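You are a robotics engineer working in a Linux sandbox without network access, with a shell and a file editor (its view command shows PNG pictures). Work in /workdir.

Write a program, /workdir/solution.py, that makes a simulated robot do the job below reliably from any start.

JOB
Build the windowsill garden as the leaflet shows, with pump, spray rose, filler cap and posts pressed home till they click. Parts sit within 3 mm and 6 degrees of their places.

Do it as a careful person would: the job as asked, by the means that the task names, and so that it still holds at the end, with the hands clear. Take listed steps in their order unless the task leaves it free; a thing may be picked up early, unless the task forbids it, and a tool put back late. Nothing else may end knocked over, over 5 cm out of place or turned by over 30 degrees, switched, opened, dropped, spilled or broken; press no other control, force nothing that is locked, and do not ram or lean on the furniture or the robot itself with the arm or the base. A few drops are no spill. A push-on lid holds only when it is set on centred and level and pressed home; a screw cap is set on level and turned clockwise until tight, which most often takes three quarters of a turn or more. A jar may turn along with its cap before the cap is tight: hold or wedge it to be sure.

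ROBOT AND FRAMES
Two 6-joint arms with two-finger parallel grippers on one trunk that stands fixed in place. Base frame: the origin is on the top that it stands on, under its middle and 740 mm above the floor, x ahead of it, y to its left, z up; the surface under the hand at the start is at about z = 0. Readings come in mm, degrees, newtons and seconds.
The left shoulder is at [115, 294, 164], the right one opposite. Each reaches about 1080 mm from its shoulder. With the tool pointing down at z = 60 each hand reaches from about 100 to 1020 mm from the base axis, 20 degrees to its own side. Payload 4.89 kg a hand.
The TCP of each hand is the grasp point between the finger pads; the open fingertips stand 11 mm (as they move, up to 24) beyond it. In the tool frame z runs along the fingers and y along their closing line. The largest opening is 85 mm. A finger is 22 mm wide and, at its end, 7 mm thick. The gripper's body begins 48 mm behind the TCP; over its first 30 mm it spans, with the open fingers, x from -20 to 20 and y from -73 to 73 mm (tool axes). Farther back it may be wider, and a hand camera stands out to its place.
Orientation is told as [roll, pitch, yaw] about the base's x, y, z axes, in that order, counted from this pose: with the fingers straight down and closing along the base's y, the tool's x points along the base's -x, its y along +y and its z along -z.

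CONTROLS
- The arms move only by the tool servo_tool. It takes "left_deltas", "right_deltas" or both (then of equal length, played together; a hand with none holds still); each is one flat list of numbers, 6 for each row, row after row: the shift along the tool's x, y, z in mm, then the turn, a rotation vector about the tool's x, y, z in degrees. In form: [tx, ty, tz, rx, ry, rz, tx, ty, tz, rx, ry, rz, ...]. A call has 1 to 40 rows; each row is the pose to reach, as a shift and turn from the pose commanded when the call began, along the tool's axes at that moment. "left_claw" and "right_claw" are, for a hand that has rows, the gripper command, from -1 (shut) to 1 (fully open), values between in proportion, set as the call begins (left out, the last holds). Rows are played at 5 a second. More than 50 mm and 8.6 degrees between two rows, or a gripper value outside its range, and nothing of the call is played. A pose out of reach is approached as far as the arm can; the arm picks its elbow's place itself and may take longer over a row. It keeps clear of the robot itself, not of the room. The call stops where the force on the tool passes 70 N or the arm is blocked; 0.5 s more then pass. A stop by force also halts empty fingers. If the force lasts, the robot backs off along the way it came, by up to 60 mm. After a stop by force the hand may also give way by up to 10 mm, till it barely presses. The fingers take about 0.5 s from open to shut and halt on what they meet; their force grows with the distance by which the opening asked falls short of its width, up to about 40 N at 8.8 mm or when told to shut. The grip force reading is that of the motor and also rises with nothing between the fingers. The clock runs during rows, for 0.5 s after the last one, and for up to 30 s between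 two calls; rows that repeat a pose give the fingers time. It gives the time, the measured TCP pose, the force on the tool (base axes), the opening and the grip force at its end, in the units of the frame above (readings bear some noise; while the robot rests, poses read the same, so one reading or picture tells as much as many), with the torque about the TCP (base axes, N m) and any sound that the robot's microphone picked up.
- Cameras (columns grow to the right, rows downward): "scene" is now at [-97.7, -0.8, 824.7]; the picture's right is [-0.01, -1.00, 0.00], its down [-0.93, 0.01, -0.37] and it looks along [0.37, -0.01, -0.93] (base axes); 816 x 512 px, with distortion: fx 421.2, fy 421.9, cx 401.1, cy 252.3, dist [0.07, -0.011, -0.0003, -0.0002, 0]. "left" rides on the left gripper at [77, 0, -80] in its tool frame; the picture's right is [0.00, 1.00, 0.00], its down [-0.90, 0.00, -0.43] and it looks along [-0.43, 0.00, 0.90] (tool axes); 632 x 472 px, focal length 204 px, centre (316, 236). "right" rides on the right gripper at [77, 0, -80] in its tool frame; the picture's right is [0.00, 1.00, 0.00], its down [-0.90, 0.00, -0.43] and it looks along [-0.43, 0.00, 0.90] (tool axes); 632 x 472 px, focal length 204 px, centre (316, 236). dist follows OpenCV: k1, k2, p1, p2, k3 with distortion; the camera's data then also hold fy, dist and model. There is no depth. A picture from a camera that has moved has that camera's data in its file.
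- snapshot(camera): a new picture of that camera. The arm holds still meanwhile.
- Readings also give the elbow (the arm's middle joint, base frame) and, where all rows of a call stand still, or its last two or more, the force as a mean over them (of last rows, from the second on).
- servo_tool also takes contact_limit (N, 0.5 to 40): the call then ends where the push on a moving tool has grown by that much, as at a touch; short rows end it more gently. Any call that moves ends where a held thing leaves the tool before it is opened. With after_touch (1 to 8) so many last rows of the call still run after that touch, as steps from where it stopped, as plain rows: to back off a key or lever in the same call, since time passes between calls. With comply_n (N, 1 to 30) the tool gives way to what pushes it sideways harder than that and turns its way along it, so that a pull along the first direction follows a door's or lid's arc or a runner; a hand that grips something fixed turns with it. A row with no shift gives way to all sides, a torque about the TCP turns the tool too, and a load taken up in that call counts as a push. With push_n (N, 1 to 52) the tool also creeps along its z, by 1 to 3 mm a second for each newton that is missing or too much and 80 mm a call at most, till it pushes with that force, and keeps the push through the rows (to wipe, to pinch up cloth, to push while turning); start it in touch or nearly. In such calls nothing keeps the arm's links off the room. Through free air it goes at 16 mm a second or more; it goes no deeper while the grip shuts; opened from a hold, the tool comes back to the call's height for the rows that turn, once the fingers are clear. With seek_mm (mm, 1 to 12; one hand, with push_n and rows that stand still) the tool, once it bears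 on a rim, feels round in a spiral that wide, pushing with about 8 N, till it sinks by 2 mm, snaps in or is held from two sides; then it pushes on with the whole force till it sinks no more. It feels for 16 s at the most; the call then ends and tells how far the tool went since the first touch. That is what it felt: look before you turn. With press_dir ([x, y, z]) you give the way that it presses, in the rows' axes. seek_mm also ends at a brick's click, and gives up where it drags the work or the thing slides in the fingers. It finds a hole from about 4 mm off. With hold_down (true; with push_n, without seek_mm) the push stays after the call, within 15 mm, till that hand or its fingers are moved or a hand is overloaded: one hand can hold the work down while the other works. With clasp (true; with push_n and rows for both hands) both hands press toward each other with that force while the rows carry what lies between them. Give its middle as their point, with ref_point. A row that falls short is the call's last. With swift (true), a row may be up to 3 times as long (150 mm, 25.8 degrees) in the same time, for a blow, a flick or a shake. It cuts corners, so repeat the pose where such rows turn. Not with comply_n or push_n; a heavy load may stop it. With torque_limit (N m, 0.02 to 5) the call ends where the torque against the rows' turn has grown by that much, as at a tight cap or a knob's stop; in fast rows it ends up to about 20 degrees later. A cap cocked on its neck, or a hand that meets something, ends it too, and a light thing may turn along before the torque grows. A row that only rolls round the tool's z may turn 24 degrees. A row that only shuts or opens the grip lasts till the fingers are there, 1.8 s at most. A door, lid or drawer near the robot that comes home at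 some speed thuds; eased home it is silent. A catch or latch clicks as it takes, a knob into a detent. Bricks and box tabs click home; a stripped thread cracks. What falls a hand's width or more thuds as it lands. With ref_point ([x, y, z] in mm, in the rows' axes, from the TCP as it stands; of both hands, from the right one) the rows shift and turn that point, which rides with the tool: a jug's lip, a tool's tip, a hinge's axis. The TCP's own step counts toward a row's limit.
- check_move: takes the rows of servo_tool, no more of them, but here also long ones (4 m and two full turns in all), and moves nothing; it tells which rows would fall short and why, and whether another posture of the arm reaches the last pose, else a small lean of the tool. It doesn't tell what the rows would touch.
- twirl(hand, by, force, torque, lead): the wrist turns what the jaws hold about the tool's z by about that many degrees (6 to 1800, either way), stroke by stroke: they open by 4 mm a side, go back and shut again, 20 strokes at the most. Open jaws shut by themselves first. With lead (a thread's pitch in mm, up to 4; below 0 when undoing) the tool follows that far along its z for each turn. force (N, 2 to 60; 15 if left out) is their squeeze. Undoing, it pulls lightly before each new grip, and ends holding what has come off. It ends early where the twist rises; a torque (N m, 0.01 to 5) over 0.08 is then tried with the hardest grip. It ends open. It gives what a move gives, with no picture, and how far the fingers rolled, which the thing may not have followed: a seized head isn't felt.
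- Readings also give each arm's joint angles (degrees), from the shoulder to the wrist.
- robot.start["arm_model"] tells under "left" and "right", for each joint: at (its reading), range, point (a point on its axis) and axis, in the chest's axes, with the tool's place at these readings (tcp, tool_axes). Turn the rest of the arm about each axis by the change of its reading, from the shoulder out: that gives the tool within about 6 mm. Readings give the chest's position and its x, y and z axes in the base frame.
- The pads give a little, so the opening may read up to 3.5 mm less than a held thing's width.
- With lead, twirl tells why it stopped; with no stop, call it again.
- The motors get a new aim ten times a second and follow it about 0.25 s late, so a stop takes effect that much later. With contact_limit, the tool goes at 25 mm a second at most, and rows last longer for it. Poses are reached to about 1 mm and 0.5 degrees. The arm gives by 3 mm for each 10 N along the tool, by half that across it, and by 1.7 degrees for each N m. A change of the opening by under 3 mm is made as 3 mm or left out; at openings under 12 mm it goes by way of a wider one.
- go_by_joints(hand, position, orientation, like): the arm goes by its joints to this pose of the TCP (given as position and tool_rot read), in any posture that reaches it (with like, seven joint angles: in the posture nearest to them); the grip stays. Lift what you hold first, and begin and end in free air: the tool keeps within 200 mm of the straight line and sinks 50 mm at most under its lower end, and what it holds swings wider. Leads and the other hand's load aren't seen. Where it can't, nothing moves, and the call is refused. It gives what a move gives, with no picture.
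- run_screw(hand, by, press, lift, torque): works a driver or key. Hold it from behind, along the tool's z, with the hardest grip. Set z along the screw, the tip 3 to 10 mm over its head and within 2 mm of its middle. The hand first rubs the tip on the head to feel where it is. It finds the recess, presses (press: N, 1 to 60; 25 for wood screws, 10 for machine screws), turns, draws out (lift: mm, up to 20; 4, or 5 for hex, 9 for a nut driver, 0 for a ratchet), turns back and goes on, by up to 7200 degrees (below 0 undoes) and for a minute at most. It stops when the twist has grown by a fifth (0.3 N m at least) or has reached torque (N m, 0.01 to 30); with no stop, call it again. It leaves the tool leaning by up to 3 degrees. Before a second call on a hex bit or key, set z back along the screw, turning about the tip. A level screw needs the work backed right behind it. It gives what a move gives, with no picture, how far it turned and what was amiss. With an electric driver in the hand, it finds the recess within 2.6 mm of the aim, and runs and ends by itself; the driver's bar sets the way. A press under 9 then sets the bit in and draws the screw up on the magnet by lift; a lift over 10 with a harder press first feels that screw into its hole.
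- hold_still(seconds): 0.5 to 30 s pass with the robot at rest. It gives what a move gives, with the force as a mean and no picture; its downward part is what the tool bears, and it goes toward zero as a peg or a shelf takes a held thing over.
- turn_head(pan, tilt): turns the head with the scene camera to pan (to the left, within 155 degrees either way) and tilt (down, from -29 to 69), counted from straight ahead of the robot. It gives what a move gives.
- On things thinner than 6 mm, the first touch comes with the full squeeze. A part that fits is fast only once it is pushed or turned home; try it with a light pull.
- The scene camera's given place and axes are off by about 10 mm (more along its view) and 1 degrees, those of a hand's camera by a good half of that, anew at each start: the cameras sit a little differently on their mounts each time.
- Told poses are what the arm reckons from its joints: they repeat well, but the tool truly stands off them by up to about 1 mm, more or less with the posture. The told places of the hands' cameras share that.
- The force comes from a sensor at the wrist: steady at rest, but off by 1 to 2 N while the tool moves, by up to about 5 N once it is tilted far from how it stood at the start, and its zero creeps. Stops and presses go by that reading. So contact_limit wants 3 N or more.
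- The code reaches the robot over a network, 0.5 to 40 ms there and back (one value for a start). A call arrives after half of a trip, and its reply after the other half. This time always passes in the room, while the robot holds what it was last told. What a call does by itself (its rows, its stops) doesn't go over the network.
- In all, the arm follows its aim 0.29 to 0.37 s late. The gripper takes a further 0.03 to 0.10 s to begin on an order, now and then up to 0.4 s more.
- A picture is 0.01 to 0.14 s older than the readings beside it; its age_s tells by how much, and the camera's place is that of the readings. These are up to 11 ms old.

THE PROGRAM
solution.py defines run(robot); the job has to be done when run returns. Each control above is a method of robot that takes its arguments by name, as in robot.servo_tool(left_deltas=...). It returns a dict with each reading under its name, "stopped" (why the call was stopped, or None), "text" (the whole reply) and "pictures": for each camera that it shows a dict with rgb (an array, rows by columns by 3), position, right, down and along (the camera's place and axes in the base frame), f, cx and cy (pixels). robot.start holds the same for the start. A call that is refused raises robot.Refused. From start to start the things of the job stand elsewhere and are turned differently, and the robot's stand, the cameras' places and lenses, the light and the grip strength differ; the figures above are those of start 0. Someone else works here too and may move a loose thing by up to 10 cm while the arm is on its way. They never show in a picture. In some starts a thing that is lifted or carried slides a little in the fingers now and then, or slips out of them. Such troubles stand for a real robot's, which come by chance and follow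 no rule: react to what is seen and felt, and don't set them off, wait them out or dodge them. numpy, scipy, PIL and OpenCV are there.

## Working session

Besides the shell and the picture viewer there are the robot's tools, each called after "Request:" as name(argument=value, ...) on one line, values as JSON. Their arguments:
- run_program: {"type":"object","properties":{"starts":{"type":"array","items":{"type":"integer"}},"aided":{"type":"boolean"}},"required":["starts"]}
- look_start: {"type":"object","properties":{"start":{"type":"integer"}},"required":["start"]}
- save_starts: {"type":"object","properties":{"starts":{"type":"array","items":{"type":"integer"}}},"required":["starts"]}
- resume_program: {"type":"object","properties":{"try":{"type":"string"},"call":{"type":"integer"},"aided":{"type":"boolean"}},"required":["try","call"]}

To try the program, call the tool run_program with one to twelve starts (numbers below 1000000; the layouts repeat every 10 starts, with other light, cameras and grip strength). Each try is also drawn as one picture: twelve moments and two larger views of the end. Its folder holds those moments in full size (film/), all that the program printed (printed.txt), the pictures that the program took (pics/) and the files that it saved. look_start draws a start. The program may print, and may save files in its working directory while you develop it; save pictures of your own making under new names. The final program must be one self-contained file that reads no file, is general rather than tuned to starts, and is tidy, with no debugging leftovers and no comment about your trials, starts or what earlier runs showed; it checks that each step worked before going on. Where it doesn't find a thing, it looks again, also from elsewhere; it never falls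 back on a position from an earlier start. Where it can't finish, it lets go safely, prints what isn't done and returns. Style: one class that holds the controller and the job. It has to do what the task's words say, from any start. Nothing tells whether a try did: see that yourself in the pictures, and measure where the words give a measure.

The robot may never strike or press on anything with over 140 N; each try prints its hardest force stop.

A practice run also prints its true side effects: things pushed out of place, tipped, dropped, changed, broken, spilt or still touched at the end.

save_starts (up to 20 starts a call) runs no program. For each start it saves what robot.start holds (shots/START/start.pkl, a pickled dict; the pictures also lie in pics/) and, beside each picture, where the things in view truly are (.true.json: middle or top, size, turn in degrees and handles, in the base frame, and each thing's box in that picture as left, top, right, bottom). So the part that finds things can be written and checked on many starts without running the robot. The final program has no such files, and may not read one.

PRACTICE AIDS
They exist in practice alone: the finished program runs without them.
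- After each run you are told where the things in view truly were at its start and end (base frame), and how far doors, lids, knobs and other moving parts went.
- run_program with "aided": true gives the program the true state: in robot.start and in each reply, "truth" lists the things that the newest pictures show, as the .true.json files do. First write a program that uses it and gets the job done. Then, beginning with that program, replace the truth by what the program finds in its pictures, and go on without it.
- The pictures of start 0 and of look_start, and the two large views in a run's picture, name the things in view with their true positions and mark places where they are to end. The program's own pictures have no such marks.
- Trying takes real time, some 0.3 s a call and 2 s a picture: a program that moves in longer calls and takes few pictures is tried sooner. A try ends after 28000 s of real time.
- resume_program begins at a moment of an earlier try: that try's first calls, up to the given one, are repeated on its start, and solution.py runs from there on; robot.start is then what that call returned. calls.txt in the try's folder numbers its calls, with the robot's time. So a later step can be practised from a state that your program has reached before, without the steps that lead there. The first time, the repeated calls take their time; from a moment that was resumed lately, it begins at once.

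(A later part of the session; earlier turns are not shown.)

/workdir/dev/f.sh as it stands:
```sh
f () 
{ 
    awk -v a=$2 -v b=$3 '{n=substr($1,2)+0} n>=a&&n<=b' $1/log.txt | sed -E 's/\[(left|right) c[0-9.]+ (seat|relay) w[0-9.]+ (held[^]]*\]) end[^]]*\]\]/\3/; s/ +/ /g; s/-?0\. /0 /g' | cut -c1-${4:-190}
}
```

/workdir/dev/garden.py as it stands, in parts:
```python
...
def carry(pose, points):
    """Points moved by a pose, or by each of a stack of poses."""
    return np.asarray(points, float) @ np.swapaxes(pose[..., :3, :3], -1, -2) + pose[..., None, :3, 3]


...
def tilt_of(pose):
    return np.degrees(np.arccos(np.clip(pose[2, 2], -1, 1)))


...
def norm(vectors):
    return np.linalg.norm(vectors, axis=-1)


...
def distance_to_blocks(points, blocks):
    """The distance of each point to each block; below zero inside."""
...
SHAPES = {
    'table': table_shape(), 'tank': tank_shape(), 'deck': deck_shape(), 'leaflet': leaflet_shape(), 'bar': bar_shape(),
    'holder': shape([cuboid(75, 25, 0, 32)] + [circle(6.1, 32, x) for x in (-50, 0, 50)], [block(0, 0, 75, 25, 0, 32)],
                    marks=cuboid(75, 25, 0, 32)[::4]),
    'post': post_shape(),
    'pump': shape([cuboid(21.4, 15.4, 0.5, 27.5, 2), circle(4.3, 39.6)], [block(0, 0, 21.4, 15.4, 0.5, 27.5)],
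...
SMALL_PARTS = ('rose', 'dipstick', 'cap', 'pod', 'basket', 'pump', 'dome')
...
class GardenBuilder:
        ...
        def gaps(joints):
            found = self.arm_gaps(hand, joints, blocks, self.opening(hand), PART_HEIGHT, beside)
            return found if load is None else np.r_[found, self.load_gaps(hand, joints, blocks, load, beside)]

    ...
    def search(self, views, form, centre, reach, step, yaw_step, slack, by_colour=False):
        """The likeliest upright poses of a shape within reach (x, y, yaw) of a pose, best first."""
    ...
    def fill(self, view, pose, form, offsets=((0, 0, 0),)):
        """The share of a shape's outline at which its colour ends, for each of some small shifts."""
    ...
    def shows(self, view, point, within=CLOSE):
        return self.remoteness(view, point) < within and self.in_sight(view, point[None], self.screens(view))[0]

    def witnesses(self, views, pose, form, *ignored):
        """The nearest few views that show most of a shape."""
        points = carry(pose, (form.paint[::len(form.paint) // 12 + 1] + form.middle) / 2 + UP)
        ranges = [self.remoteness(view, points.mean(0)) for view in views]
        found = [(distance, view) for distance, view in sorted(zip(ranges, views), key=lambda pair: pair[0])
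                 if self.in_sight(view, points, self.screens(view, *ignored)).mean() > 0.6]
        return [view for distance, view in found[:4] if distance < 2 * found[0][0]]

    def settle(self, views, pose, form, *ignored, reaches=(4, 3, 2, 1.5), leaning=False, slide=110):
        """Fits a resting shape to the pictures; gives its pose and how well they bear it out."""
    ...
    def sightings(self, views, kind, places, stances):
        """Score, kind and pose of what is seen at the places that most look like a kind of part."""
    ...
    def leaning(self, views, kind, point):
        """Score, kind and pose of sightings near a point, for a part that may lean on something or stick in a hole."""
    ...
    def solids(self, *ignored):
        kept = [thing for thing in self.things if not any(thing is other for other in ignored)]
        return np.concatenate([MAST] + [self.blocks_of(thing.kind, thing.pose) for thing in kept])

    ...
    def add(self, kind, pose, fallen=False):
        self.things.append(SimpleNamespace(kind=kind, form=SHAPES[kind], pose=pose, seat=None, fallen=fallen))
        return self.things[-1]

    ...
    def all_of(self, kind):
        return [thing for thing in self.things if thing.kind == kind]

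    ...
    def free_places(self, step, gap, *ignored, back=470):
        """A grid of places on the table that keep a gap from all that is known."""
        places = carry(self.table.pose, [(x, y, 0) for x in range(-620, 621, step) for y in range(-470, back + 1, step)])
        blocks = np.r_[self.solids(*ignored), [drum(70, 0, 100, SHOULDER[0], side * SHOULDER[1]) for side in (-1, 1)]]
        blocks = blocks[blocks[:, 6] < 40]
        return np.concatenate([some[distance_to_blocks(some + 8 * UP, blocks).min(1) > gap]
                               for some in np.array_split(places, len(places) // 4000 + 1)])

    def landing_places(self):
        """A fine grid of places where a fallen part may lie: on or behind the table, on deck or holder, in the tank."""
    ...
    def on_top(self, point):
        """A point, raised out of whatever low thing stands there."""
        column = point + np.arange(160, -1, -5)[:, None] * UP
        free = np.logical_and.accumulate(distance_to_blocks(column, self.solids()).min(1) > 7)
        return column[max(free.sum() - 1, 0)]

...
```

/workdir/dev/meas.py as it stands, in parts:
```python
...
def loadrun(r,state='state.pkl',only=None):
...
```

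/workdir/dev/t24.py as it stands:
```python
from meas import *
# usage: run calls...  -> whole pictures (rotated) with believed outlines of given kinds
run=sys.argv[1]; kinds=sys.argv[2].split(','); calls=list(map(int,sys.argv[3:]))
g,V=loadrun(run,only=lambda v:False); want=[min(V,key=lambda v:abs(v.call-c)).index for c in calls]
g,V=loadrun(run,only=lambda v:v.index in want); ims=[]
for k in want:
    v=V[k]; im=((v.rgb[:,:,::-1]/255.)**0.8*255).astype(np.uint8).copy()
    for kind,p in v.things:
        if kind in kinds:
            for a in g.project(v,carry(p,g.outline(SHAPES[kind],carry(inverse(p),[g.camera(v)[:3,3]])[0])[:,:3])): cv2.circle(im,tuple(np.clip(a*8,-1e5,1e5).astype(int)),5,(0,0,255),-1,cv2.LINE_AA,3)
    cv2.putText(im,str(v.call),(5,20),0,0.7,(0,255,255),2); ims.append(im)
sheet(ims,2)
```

```bash
cd /workdir/runs; . ../dev/f.sh; f 029_start112 82 150 200 | grep -v "play . [0-9]* None {} \|fit " | cut -c1-200 | head -70; echo; f 029_start118 702 735 220 | head -30
```

```text
[82 t222] look_at [518.2 546.2 15.1] 230 -> v22
[82 t222] find_small arr(36389, 3) (rose dipstick cap pod basket pump) False 0.00 -> ()
[82 t222] hunt (rose dipstick cap pod basket pump) -> None
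[82 t222] STEP 0 pump tank (0, 0, 6)
[85 t256] play l 3 53.6 {} err [ 0.25 0.13 -0.59] F [-0.52 1.22 -1.01] gap 54.5 0.1 
[87 t257] confirm <pump [210 -40.6 15.4]> (v23) -> True
[87 t257] take <pump [210 -40.6 15.4]> held[ 0 -20 -15.7 0 -127.3 -127.3] -> False
[89 t268] play l 3 53.6 {} err [-0.02 0.67 -0.49] F [-0.21 -0.37 0.21] gap 54.5 0.0 
[91 t269] lose <pump [210 -40.6 15.4]> -> None
[91 t269] confirm <pump [210 -40.6 15.4]> (v24) -> False
[91 t269] take <pump [210 -40.6 15.4]> held[ 0 20 -15.7 90 0 0 ] -> False
[91 t269] in_seats () pump -> ()
[91 t269] find_small arr(45539, 3) (pump) True 0.00 -> ()
[94 t274] look_at [199.4 -49.4 15.4] 192.80 -> v25
[94 t274] in_seats (v25) pump -> ()
[94 t274] find_small arr(45539, 3) (pump) True 0.55 -> ()
[97 t290] look_at [199.4 -49.4 15.4] 192.80 -> v26
[97 t290] in_seats (v25 v26) pump -> ()
[97 t290] find_small arr(45539, 3) (pump) True 0.00 -> ([195.8 -52.8 21.4])
[100 t304] look_at [195.8 -52.8 21.4] 192.80 -> v27
[100 t304] in_seats (v25 v26 v27) pump -> ()
[100 t304] leaning (v25 v26 v27) pump [199.4 -49.4 15.4] -> ((0.55 pump [ 273.73 -53.03 17.6 38.03 -115.14 -103.7 ]) (0.57 pump [270.22 -56.62 10.1 -99.06 56.75 92.17]) (0.60 pump [245.5 -34.1 29.42 3
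[100 t304] find_small arr(45539, 3) (pump) True 0.55 -> ([263.3 -42.8 27.9])
[104 t331] look_at [263.3 -42.8 27.9] 192.80 -> v28
[104 t331] in_seats (v25 v26 v27 v28) pump -> ()
[104 t331] leaning (v25 v26 v27 v28) pump [199.4 -49.4 15.4] -> ((0.32 pump [ 270.1 -55.18 13.98 -101.35 43.12 89.6 ]) (0.32 pump [ 271.88 -54.11 21.59 36.85 -114.85 -96.89]) (0.28 pump [243.12 -41.16
[104 t331] leaning (v25 v26 v27 v28) pump [263.3 -42.8 27.9] -> ((0.23 pump [334. -60.75 18.89 141.57 62.63 47.1 ]) (0.21 pump [ 353.74 -71.4 2.78 -14.5 -105.18 -72.93]) (0.19 pump [331.36 -58.83 7.59
[104 t331] NOTE found pump [190 -40 9.] tilt123
[104 t331] find_small arr(45539, 3) (pump) True 0.00 -> ()
[104 t331] hunt (pump) True -> None
[104 t331] seek pump -> None
[106 t368] play r 3 0 {} err [-0.3 0.41 2.08] F [ 0.05 -0.25 0.18] gap 0.0 32.6 
[106 t368] push_on right <pump [194.7 -50.7 16.3]> 0 [-39.2 7.8 0 ] -> inf
[107 t370] play l 3 0 {} err [-1. 0.09 -0.22] F [ 2.65 -0.85 -0.79] gap 0.0 36.5 
[107 t370] push_on left <pump [194.7 -50.7 16.3]> 0 [-39.2 7.8 0 ] -> inf
[107 t370] lose <pump [194.7 -50.7 16.3]> -> None
[107 t370] drag <pump [194.7 -50.7 16.3]> -> None
[107 t370] in_seats () pump -> ()
[107 t370] find_small arr(45539, 3) (pump) True 0.00 -> ()
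[110 t377] look_at [190 -40.1 58.9] 192.80 -> v29
[110 t377] in_seats (v29) pump -> ()
[110 t377] find_small arr(45539, 3) (pump) True 0.55 -> ()
[113 t390] look_at [190 -40.1 58.9] 192.80 -> v30
[113 t390] in_seats (v29 v30) pump -> ()
[113 t390] find_small arr(45539, 3) (pump) True 0.00 -> ([265.4 321.5 23.6])
[116 t406] look_at [265.4 321.5 48.6] 192.80 -> v31
[116 t406] in_seats (v29 v30 v31) pump -> ()
[116 t406] find_small arr(45539, 3) (pump) True 0.55 -> ([219. 471.5 15.4])
[121 t430] look_at [219. 471.5 15.4] 192.80 -> v32
[121 t430] in_seats (v29 v30 v31 v32) pump -> ()
[121 t430] find_small arr(45539, 3) (pump) True 0.00 -> ([220.3 470.1 15.4])
[124 t446] look_at [220.3 470.1 15.4] 192.80 -> v33
[124 t446] in_seats (v29 v30 v31 v32 v33) pump -> ()
[124 t446] NOTE found pump [220 470 15.] tilt90 true[228.0, 471.0, 16.0]t90
[124 t446] find_small arr(45539, 3) (pump) True 0.55 -> ()
[124 t446] hunt (pump) True -> None
[124 t446] seek pump -> None
[126 t473] play l 3 58.0 {} err [-0.11 -0.4 0.22] F [-1.12 -0.53 0.98] gap 58.3 0.1 
[128 t474] confirm <pump [208.3 466.9 15.4]> (v34) -> True
[130 t480] play l 18 None {'contact_limit': 4} err [-0.35 0.46 -0.08] F [-0.77 -0.12 0.49] gap 58.3 0.1 
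[132 t481] confirm <pump [208.5 467.1 15.4]> (v34 v35) -> True
[134 t483] play l 3 34 {} err [-0.38 0.08 0.02] F [0.33 0.07 0.46] gap 44.1 37.7 
[136 t484] note_grip <pump [208.5 466.9 15.4]> held[ -7.6 -0.4 -29.8 21.7 22.2 88.1] v36 -> None
[138 t488] take <pump [208.5 466.9 15.4]> held[ -7.6 -0.4 -29.8 21.7 22.2 88.1] -> True
[139 t494] carry_to <pump [208.5 466.9 15.4]> held[ -7.6 -0.4 -29.8 21.7 22.2 88.1] -> True
[141 t496] check_grip v37 [0.71 0.71]
[143 t504] play l 34 None {'contact_limit': 4} err [0.75 0.35 4.8 ] F [ 0.13 -0.29 0.7 ] gap 44.1 37.3 : the force on the tool changed by as much as 
[144 t505] lower left [ 364.65 597.95 29.9 -162.48 43.64 40.62] 8 -> 0.80
[146 t507] play l 3 52.0 {} err [0.36 0.03 0.5 ] F [0.12 0.04 0.44] gap 51.9 0.1 
[148 t510] set_down <pump [359.6 602.2 0 ]> held[ -7.6 -0.4 -29.8 21.7 22.2 88.1] -> True

[702 t1325] fit deck (v151) moved [0.03 0.04 0.06] [ 0 0 -0.] sup 0.86
[702 t1325] register v151 -> True
[702 t1325] fit dome (v151) moved [-0.28 0.02 1.02] [ 0 0 -0.] sup 0.76
[702 t1325] verify <dome [217.1 -75.8 73. ]> held[ 0.4 0.5 -42.2 0 0 0 ] 1.87 -> True
[702 t1325] insert <dome [217.1 -75.8 73. ]> held[ 0.4 0.5 -42.2 0 0 0 ] <basket [217.3 -77. 38. ]> [ 98. -33. 73. 0 0 -135.] -> True
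[702 t1325] install dome basket (98 -33 73.00) -> True
[702 t1325] TRUTH growing dome [ 96.24 -33.13 94.94] [73.0, 116.0] tilt 0 yaw -106.96
[702 t1325] STEP 16 dome basket (98, 33, 73.0)
[704 t1333] play r 24 None {} err [0.74 3.09 1.23] F [0 0 0.] gap 63.6 0.1 out of reach 
[706 t1336] play r 5 None {} err [0.74 3.09 1.23] F [0 0 0.] gap 63.6 0.1 out of reach 
[706 t1336] take <dome [ 75.8 -292.6 0 ]> held[-16. 0 -37.8 0 30 0 ] -> False
[708 t1340] play r 5 None {} err [0.74 3.09 1.23] F [0 0 0.] gap 63.6 0.1 out of reach 
[710 t1342] play r 5 None {} err [0.74 3.09 1.23] F [0 0 0.] gap 63.6 0.0 out of reach 
[710 t1342] take <dome [ 75.8 -292.6 0 ]> held[-16. 0 -37.8 0 30 0 ] -> False
[712 t1346] play r 5 None {} err [0.74 3.09 1.23] F [0 0 0.] gap 63.6 0.1 out of reach 
[714 t1349] play r 5 None {} err [0.74 3.09 1.23] F [0 0 0.] gap 63.6 0.1 out of reach 
[714 t1349] take <dome [ 75.8 -292.6 0 ]> held[-16. 0 -37.8 0 30 0 ] -> False
[716 t1360] play r 3 69.0 {} err [-0.01 -0.59 -0.42] F [ 0.53 -0.4 0.01] gap 69.6 0.0 
[718 t1361] fit dome (v152) moved [-1.16 1.44 0 ] [0 0 0.] sup 0.76
[718 t1361] confirm <dome [ 74.6 -291.1 0 ]> (v152) -> True
[720 t1366] play r 18 None {'contact_limit': 4} err [-0.35 0.57 0.18] F [ 0.06 -0.03 0.19] gap 69.6 0.1 
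[722 t1368] fit dome (v152 v153) moved [ 0.25 -0.08 0 ] [0 0 0.] sup 0.85
[722 t1368] fit dome (v153) moved [0.07 0 0 ] [0 0 0.] sup 0.92
[722 t1368] confirm <dome [ 74.9 -291.2 0 ]> (v152 v153) -> True
[724 t1370] play r 3 51.5 {} err [0.3 0.65 0.08] F [-0.07 0.13 -0.01] gap 55.2 20.0 
[726 t1371] fit dome (v154) moved [-0.34 0.53 0 ] [0 0 0.03] sup 0.89
[726 t1371] note_grip <dome [ 74.7 -291.5 0 ]> held[ 20.4 0.5 -34.8 0 -42. 0 ] v154 -> None
[728 t1375] take <dome [ 74.7 -291.5 0 ]> held[ 20.4 0.5 -34.8 0 -42. 0 ] -> True
[729 t1381] play r 27 None {} err [ 1.63 -2.07 -2.64] F [-1.62 0.3 -0.43] gap 55.2 19.6 
[729 t1381] carry_to <dome [ 74.7 -291.5 0 ]> held[ 20.4 0.5 -34.8 0 -42. 0 ] -> True
```

```bash
cd /workdir/dev; export OMP_NUM_THREADS=1; python3 t24.py 029_start112 pump 87 91 97 100; sed -n 1,32p ../runs/029_start112/log.txt | cut -c1-200 | tail -18
```

```text
[63 t142] NOTE found bar [  -8. -181.   16.] tilt0 true[-7.0, -181.0, 8.0]t0
[63 t142]   find_large bar -> <bar [  -8.1 -180.6    0. ]>
[63 t142]     find_small arr(36897, 3) (rose dipstick cap pod basket pump) False 0.00 -> ([651.9 257.1   8.8] [561.8 332.   29.5] [529.7 256.   29.5] [518.2 546.2  15.1] [557.2 180.5  29.5] [-122.7 -1
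[64 t177]       play l 23 None {} err [-1.4   1.59 -2.52] F [-1.29  2.22  0.68] gap 85.3 0.1  
[67 t182]     look_at [ 192.4 -200.6   21.5] 230 -> v18
[70 t194]     look_at [-122.7 -147.    21.5] 230 -> v19
[72 t204]       play r 43 None {} err [0.42 0.33 2.65] F [ 0.02 -0.81 -0.02] gap 85.3 0.1  
[74 t205]     look_at [557.2 180.5  29.5] 230 -> v20
[77 t209]     look_at [264.5 353.   30. ] 230 -> v21
[79 t217]       play r 33 None {} err [-0.5   0.41  2.18] F [ 0.04 -0.04  0.31] gap 85.3 0.0  
[80 t221]       play l 14 None {} err [ 0.95 -0.15 -2.55] F [-1.19  1.02  1.58] gap 85.3 0.0  
[82 t222]     look_at [518.2 546.2  15.1] 230 -> v22
[82 t222]     find_small arr(36389, 3) (rose dipstick cap pod basket pump) False 0.00 -> ()
[82 t222]   hunt (rose dipstick cap pod basket pump) -> None
[82 t222] STEP 0 pump tank (0, 0, 6)
[85 t256]       play l 3 53.6 {} err [ 0.25  0.13 -0.59] F [-0.52  1.22 -1.01] gap 54.5 0.1  
[87 t257]         fit pump (v23) moved [ 0.26 -2.06  0.  ] [ 0.   -0.   -1.44] sup 0.41
[87 t257]       confirm <pump [210.  -40.6  15.4]> (v23) -> True
```

View /workdir/dev/m1.png

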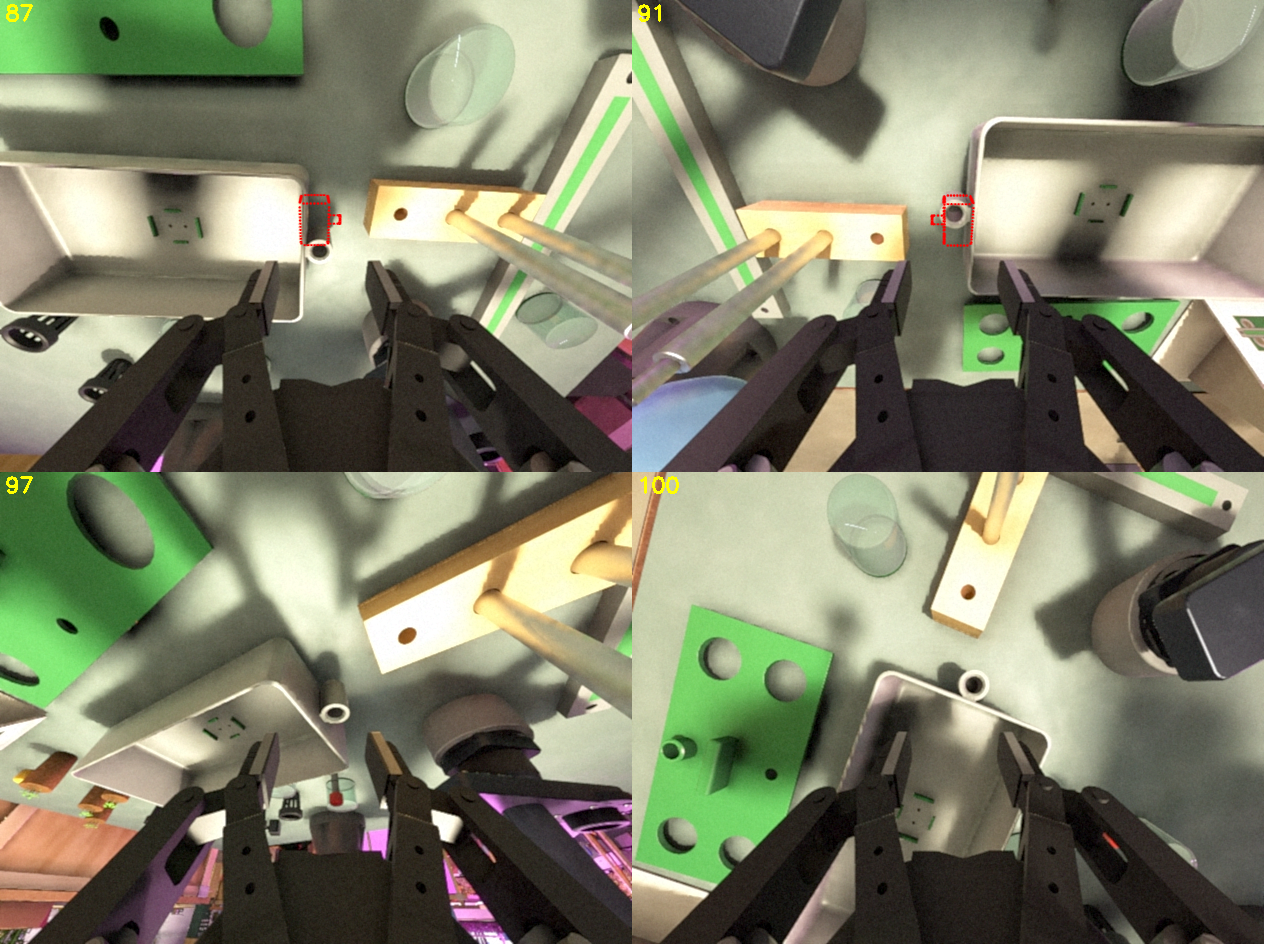

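```bash
cd /workdir/dev; export OMP_NUM_THREADS=1; grep -n "def loadrun" -A22 meas.py; cat > t81.py <<'EOF'
"""survey sightings of black parts at the first find_small: score, close views, truth"""
from meas import *
import re
for run in sys.argv[2:]:
    L=open(f'/workdir/runs/{run}/log.txt').read(); call=int(re.search(r'\[(\d+) t\d+\] +find_small',L).group(1))
    g,V=loadrun(run,only=lambda v:v.call<=call); W=[v for v in V if v.call<=call]; nxt=V[len(W)]
    g.things=[]; g.mount=nxt.mount
    for k,p in nxt.things:
        if k not in SMALL_PARTS: GardenBuilder.add(g,k,p)
    g.tank=g.all_of('tank')[0]; g.table=g.all_of('table')[0]; g.views=W
    T={(t['name'].split()[-1],tuple(t['centre'])) for v in V[:len(W)+8] for t in v.truth or []}
    places=g.free_places(5,6); out=[]
    for kind in sys.argv[1].split(','):
        for s,k,p in g.sightings(W,kind,places,SHAPES[kind].stances[kind=='pump':][:1]):
            m=carry(p,[SHAPES[k].middle])[0]; t=[n for n,c in T if norm(m[:2]-c[:2])<15]
            wit=g.witnesses(W,p,SHAPES[k]); gap=distance_to_blocks(carry(p,SHAPES[k].skin),g.solids()).min()
            if k==kind: out.append(f"{'' if k in t else 'FALSE '}{k[:2]}{s:.2f}/{sum(g.shows(v,g.on_top(m)) for v in W)}/{len(wit)}"+(f"/f{np.mean([g.fill(v,p,SHAPES[k]) for v in wit]):.2f}" if SHAPES[k].colour else '')+(f'/gap{gap:.0f}' if gap<20 else ''))
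    print(run[-3:],*out,flush=True)
EOF
(python3 t81.py pump,basket 029_start112 029_start110 029_start113 029_start115 029_start118 027_start90 027_start91 027_start92 > /tmp/a1 &  python3 t81.py pump,basket 028_start101 028_start104 028_start106 028_start107 028_start109 027_start93 027_start94 027_start95 >/tmp/a2; wait); cat /tmp/a1 /tmp/a2
```

```text
83:def loadrun(r,state='state.pkl',only=None):
84-    import harness
85-    r=run_dir(r); V=[]; f=open(r+'/views.seq','rb'); P=sorted([p for p in glob.glob(r+'/pics/*.png') if '/000_' not in p],key=lambda p:int(p.split('/')[-1].split('_')[0]))
86-    while True:
87-        try: d=pickle.load(f)
88-        except EOFError: break
89-        v=NS(**d)
90-        if only is None or only(v): v.rgb=cv2.imread(P[len(V)])[:,:,::-1].copy()
91-        V.append(v)
92-    d=pickle.load(open(r+'/'+state,'rb')); g=GardenBuilder(NS(start=d['state'])); harness.restore(g,d)
93-    return g,V
112 pu0.81/0/4/f0.82 FALSE pu0.61/3/4/f0.05/gap-9 ba0.78/1/4/f0.91 ba0.78/1/4/f0.91 ba0.76/1/4/f0.87 ba0.66/0/4/f0.65 ba0.81/0/4/f0.84 ba0.76/1/4/f0.87 ba0.81/0/4/f0.84
110 FALSE pu0.70/0/4/f0.77 pu0.78/4/4/f0.82 ba0.86/0/4/f0.93 ba0.85/0/4/f0.94 ba0.86/0/4/f0.93 ba0.86/0/4/f0.93 ba0.85/0/4/f0.93 ba0.87/0/4/f0.94 ba0.86/0/4/f0.93 ba0.85/0/4/f0.93
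113 pu0.74/1/4/f0.83 FALSE pu0.49/0/4/f0.50 ba0.82/0/4/f0.93 ba0.82/0/4/f0.93 ba0.83/0/4/f0.93 ba0.73/2/3/f0.80 ba0.82/0/4/f0.93
115 pu0.85/0/4/f0.90 pu0.85/0/4/f0.90 ba0.84/0/4/f0.93 ba0.85/0/4/f0.92 ba0.74/0/4/f0.75
118 pu0.85/0/4/f0.89 FALSE pu0.46/0/4/f0.39/gap-12 ba0.78/1/1/f0.91 ba0.73/3/4/f0.84 ba0.79/1/4/f0.93 ba0.79/1/4/f0.93 ba0.78/0/4/f0.91
t90 pu0.75/3/4/f0.75 FALSE pu0.67/0/4/f0.76 FALSE pu0.35/0/4/f0.35/gap-5 ba0.83/0/4/f0.93 ba0.85/0/4/f0.94 ba0.82/0/4/f0.93 ba0.83/0/4/f0.93 ba0.80/0/4/f0.90 ba0.85/0/4/f0.94
t91 pu0.85/0/4/f0.87 FALSE pu0.58/0/4/f0.59 pu0.85/0/4/f0.87 FALSE pu0.63/0/4/f0.66 ba0.85/0/4/f0.93 ba0.85/0/4/f0.93 ba0.87/0/4/f0.93 ba0.82/0/4/f0.88 ba0.84/0/4/f0.87 ba0.84/0/4/f0.92 ba0.85/0/4/f0.93
t92 pu0.79/0/4/f0.81 ba0.65/0/4/f0.65 ba0.79/0/4/f0.83 ba0.75/1/4/f0.87 ba0.76/1/4/f0.90 ba0.73/1/4/f0.88 ba0.79/0/4/f0.83 ba0.76/1/4/f0.90
101 pu0.88/0/4/f0.88 FALSE pu0.59/0/4/f0.59 pu0.87/0/4/f0.88 FALSE pu0.63/0/4/f0.64 ba0.85/0/4/f0.93 ba0.85/0/4/f0.92 ba0.86/0/4/f0.93 ba0.85/0/4/f0.92 ba0.83/0/4/f0.92 ba0.84/0/4/f0.92 ba0.85/0/4/f0.93
104 pu0.84/0/4/f0.90 FALSE pu0.67/0/4/f0.75 pu0.84/0/4/f0.90 ba0.83/0/4/f0.93 ba0.85/0/4/f0.93 ba0.73/4/4/f0.84 ba0.78/1/4/f0.91 ba0.83/0/4/f0.93 ba0.66/4/4/f0.84 ba0.85/0/4/f0.93
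106 pu0.73/0/4/f0.75 ba0.77/3/4/f0.86 ba0.82/0/4/f0.93 ba0.84/0/4/f0.93 ba0.84/0/4/f0.91 ba0.86/0/4/f0.93 ba0.77/3/4/f0.86 ba0.82/0/4/f0.93
107 pu0.88/0/4/f0.89 FALSE pu0.49/0/4/f0.44 ba0.80/3/4/f0.85 ba0.82/3/4/f0.91 ba0.84/0/4/f0.92 ba0.86/0/4/f0.93 ba0.86/0/4/f0.93 ba0.84/0/4/f0.92
109 pu0.80/0/4/f0.84 FALSE pu0.47/0/4/f0.49/gap0 pu0.84/0/4/f0.85 ba0.84/0/4/f0.93 ba0.84/0/4/f0.93 ba0.84/0/4/f0.93 ba0.82/0/4/f0.92 ba0.84/0/4/f0.93 ba0.84/0/4/f0.93
t93 pu0.79/2/4/f0.85 FALSE pu0.65/0/4/f0.67 ba0.83/0/4/f0.93 ba0.83/0/4/f0.93 ba0.83/0/4/f0.93 ba0.80/2/3/f0.82 ba0.76/2/3/f0.82 ba0.84/0/4/f0.93
t94 pu0.87/0/4/f0.90 pu0.87/0/4/f0.90 ba0.70/3/4/f0.76 ba0.84/0/4/f0.93 ba0.85/0/4/f0.93 ba0.84/2/4/f0.90 ba0.84/0/4/f0.93 ba0.86/2/4/f0.90 ba0.85/0/4/f0.93
t95 pu0.86/0/4/f0.89 pu0.87/0/4/f0.89 ba0.84/0/4/f0.93 ba0.86/0/4/f0.92 ba0.90/1/3/f0.85 ba0.84/0/4/f0.93 ba0.83/0/4/f0.88 ba0.76/0/4/f0.89 ba0.55/1/3/f0.68
```

```bash
cd /workdir/dev; export OMP_NUM_THREADS=1; cat > t82.py <<'EOF'
from meas import *
run,kind,a,b=sys.argv[1],sys.argv[2],int(sys.argv[3]),int(sys.argv[4]); pt=np.array(eval(sys.argv[5]),float)
g,V=loadrun(run,only=lambda v:a<=v.index<=b); W=V[a:b+1]; g.things=[]
for k,p in W[-1].things: GardenBuilder.add(g,k,p)
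g.tank=g.all_of('tank')[0]; g.table=g.all_of('table')[0]; g.views=W
pl=g.landing_places()
for nm,F in (('s',g.sightings(W,kind,pl[norm(pl-pt)<150],SHAPES[kind].stances)),('l',g.leaning(W,kind,pt))):
    for s,k,p in F:
        f=SHAPES[k]; wit=g.witnesses(W,p,f); gaps=distance_to_blocks(carry(p,f.skin),g.solids()).min(1)
        print(nm,k,round(s,2),carry(p,[f.middle])[0].round(),round(tilt_of(p)),[v.index for v in wit],[g.fill(v,p,f)[0].round(2) for v in wit],round(g.settle(wit,p,f,reaches=(1.5,))[1],2) if wit else None,gaps.min().round(1),gaps.clip(-8,0).mean().round(1))
EOF
python3 t82.py 029_start112 pump 25 28 "[199.4,-49.4,15.4]" | sed 's/np.float64//g'
```

```text
s pump 0.5 [285. -65.  29.] 145 [26, 28] [(0.11), (0.5)] 0.32 -1.5 -0.1
s pump 0.44 [ 119. -189.   24.] 145 [27] [(0.59)] 0.58 3.4 0.0
s pump 0.41 [172.   8.  29.] 145 [28] [(0.39)] 0.42 -1.4 -0.1
l pump 0.32 [262. -44.  13.] 95 [28, 27] [(0.02), (0.71)] 0.38 -1.4 -0.1
l pump 0.32 [264. -43.  19.] 99 [28] [(0.0)] 0.14 -2.4 -0.4
l pump 0.28 [255. -47.  17.] 101 [27, 28] [(0.58), (0.04)] 0.35 -1.1 -0.1
l pump 0.34 [259. -44.  12.] 85 [27, 28] [(0.74), (0.02)] 0.4 -1.3 -0.1
l pump 0.47 [170.  37. 126.] 97 [26] [(0.57)] 0.47 41.2 0.0
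l pump 0.49 [169.  32. 126.] 99 [26] [(0.45)] 0.56 40.5 0.0
l pump 0.45 [174.  34. 122.] 117 [26] [(0.43)] 0.51 34.3 0.0
l pump 0.55 [168.  40. 125.] 97 [26] [(0.5)] 0.61 40.2 0.0
```

```bash
cd /workdir/dev; export OMP_NUM_THREADS=1; python3 t82.py 029_start112 pump 25 28 "[263.3,-42.8,27.9]" | sed 's/np.float64//g' | grep ^l; cat hb.py
```

```text
l pump 0.23 [342. -62.   9.] 144 [28, 26, 27] [(0.14), (0.13), (0.24)] 0.29 -4.2 -0.3
l pump 0.2 [342. -63.   4.] 100 [28, 26, 27] [(0.34), (0.17), (0.13)] 0.25 -1.2 -0.0
l pump 0.19 [343. -59.   0.] 123 [28, 26, 27] [(0.14), (0.19), (0.32)] 0.25 -1.6 -0.0
l pump 0.24 [341. -63.   7.] 140 [28, 26, 27] [(0.2), (0.12), (0.31)] 0.29 -2.7 -0.2
l pump 0.6 [189. -38.  10.] 124 [] [] None -8.5 -0.5
l pump 0.56 [194. -52.  24.] 83 [25, 26, 27] [(0.25), (0.68), (0.22)] 0.38 -2.6 -0.3
l pump 0.52 [193. -42.  13.] 44 [26] [(0.61)] 0.58 -9.1 -0.6
l pump 0.51 [190. -40.   1.] 78 [26] [(0.58)] 0.57 -1.5 -0.1
"""hunt bench: groups of views of each seek"""
from meas import *
import re,time
def hunts(run):
    L=open(run_dir(run)+'/log.txt').read().split('\n'); out=[]; vs=[]; fall=None
    for l in L:
        m=re.search(r'look_at .*-> v(\d+)',l)
        if m: vs.append(int(m.group(1)))
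        m=re.search(r' lose <(\w+) \[([^]]*)\]',l)
        if m: fall=np.array(m.group(2).split(),float)
        if ' take <' in l or 'STEP' in l or 'seek_garden' in l: vs=[]
        m=re.search(r' seek (\w+) ->',l)
        if m: out.append((m.group(1),vs,fall)); vs=[]
    return out
def setup(run,vs):
    g,V=loadrun(run,sorted(glob.glob(run_dir(run)+'/state*.pkl'))[0].split('/')[-1],only=lambda v:v.index in vs); views=[V[k] for k in vs]
    g.things=[NS(kind=k,form=SHAPES[k],pose=p,seat=None,fallen=False) for k,p in views[0].things]; g.tank=g.all_of('tank')[0]; g.table=g.all_of('table')[0]
    for t in g.things:
        l=inverse(g.tank.pose)@t.pose
        if t.kind=='tank' or any(n==t.kind and norm(l[:3,3]-P)<6 for n,_,P in STEPS): t.seat=l
    g.views=views; g.ghosts=[]; return g,views
def true_of(g,views,kind):
    f=SHAPES[kind]
    T=[(np.array(t['centre']),t['tilt']) for v in views for t in v.truth or [] if t['name'].split()[-1]==kind and all(norm((t['centre']-carry(d.pose,[f.middle])[0])[:2])>12 for d in g.all_of(kind))]
    return T[-1] if T else (None,None)
RUNS='021_start42 021_start43 021_start45 021_start47 024_start60 024_start62 024_start64 024_start68'.split()
if __name__=='__main__':
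  for run in RUNS:
    last=None
    for kind,vs,fall in hunts(run):
        if kind not in sys.argv[1:] or len(vs)<3: continue
        g,views=setup(run,vs[:6]); c,tilt=true_of(g,views,kind)
        if c is None or last is not None and norm(c-last)<3: continue
        last=c; f=SHAPES[kind]; views=views[:4]; P=g.landing_places(); t0=time.time()
        r=np.max([g.hints(views,f,s,P) for s in f.stances],0); near=norm((P-c)[:,:2])<15; rt=r[near].max(initial=-1); rank=0; rr=r.copy()
        while rr.max()>rt and rank<30: rr[norm(P-P[rr.argmax()])<30]=-2; rank+=1
        S=g.sightings(views,kind,P,f.stances[:2 if kind=='dome' else None]); ok=lambda q:norm((carry(q,[f.middle])[0]-c)[:2])<15
        print(run[-2:],kind,f'v{vs[0]}+{len(vs)}',c,f't{tilt} d{norm((c-fall)[:2]):.0f} shows{sum(g.shows(v,g.on_top(c)) for v in views)} hint {rt:.2f}/{r.max():.2f} rank{rank}',
          'true',*[f'{s:.2f}t{tilt_of(q):.0f}' for s,k,q in S if ok(q) and k==kind][:2],'false',*[f'{s:.2f}' for s,k,q in S if not ok(q) and k==kind],flush=True)
```

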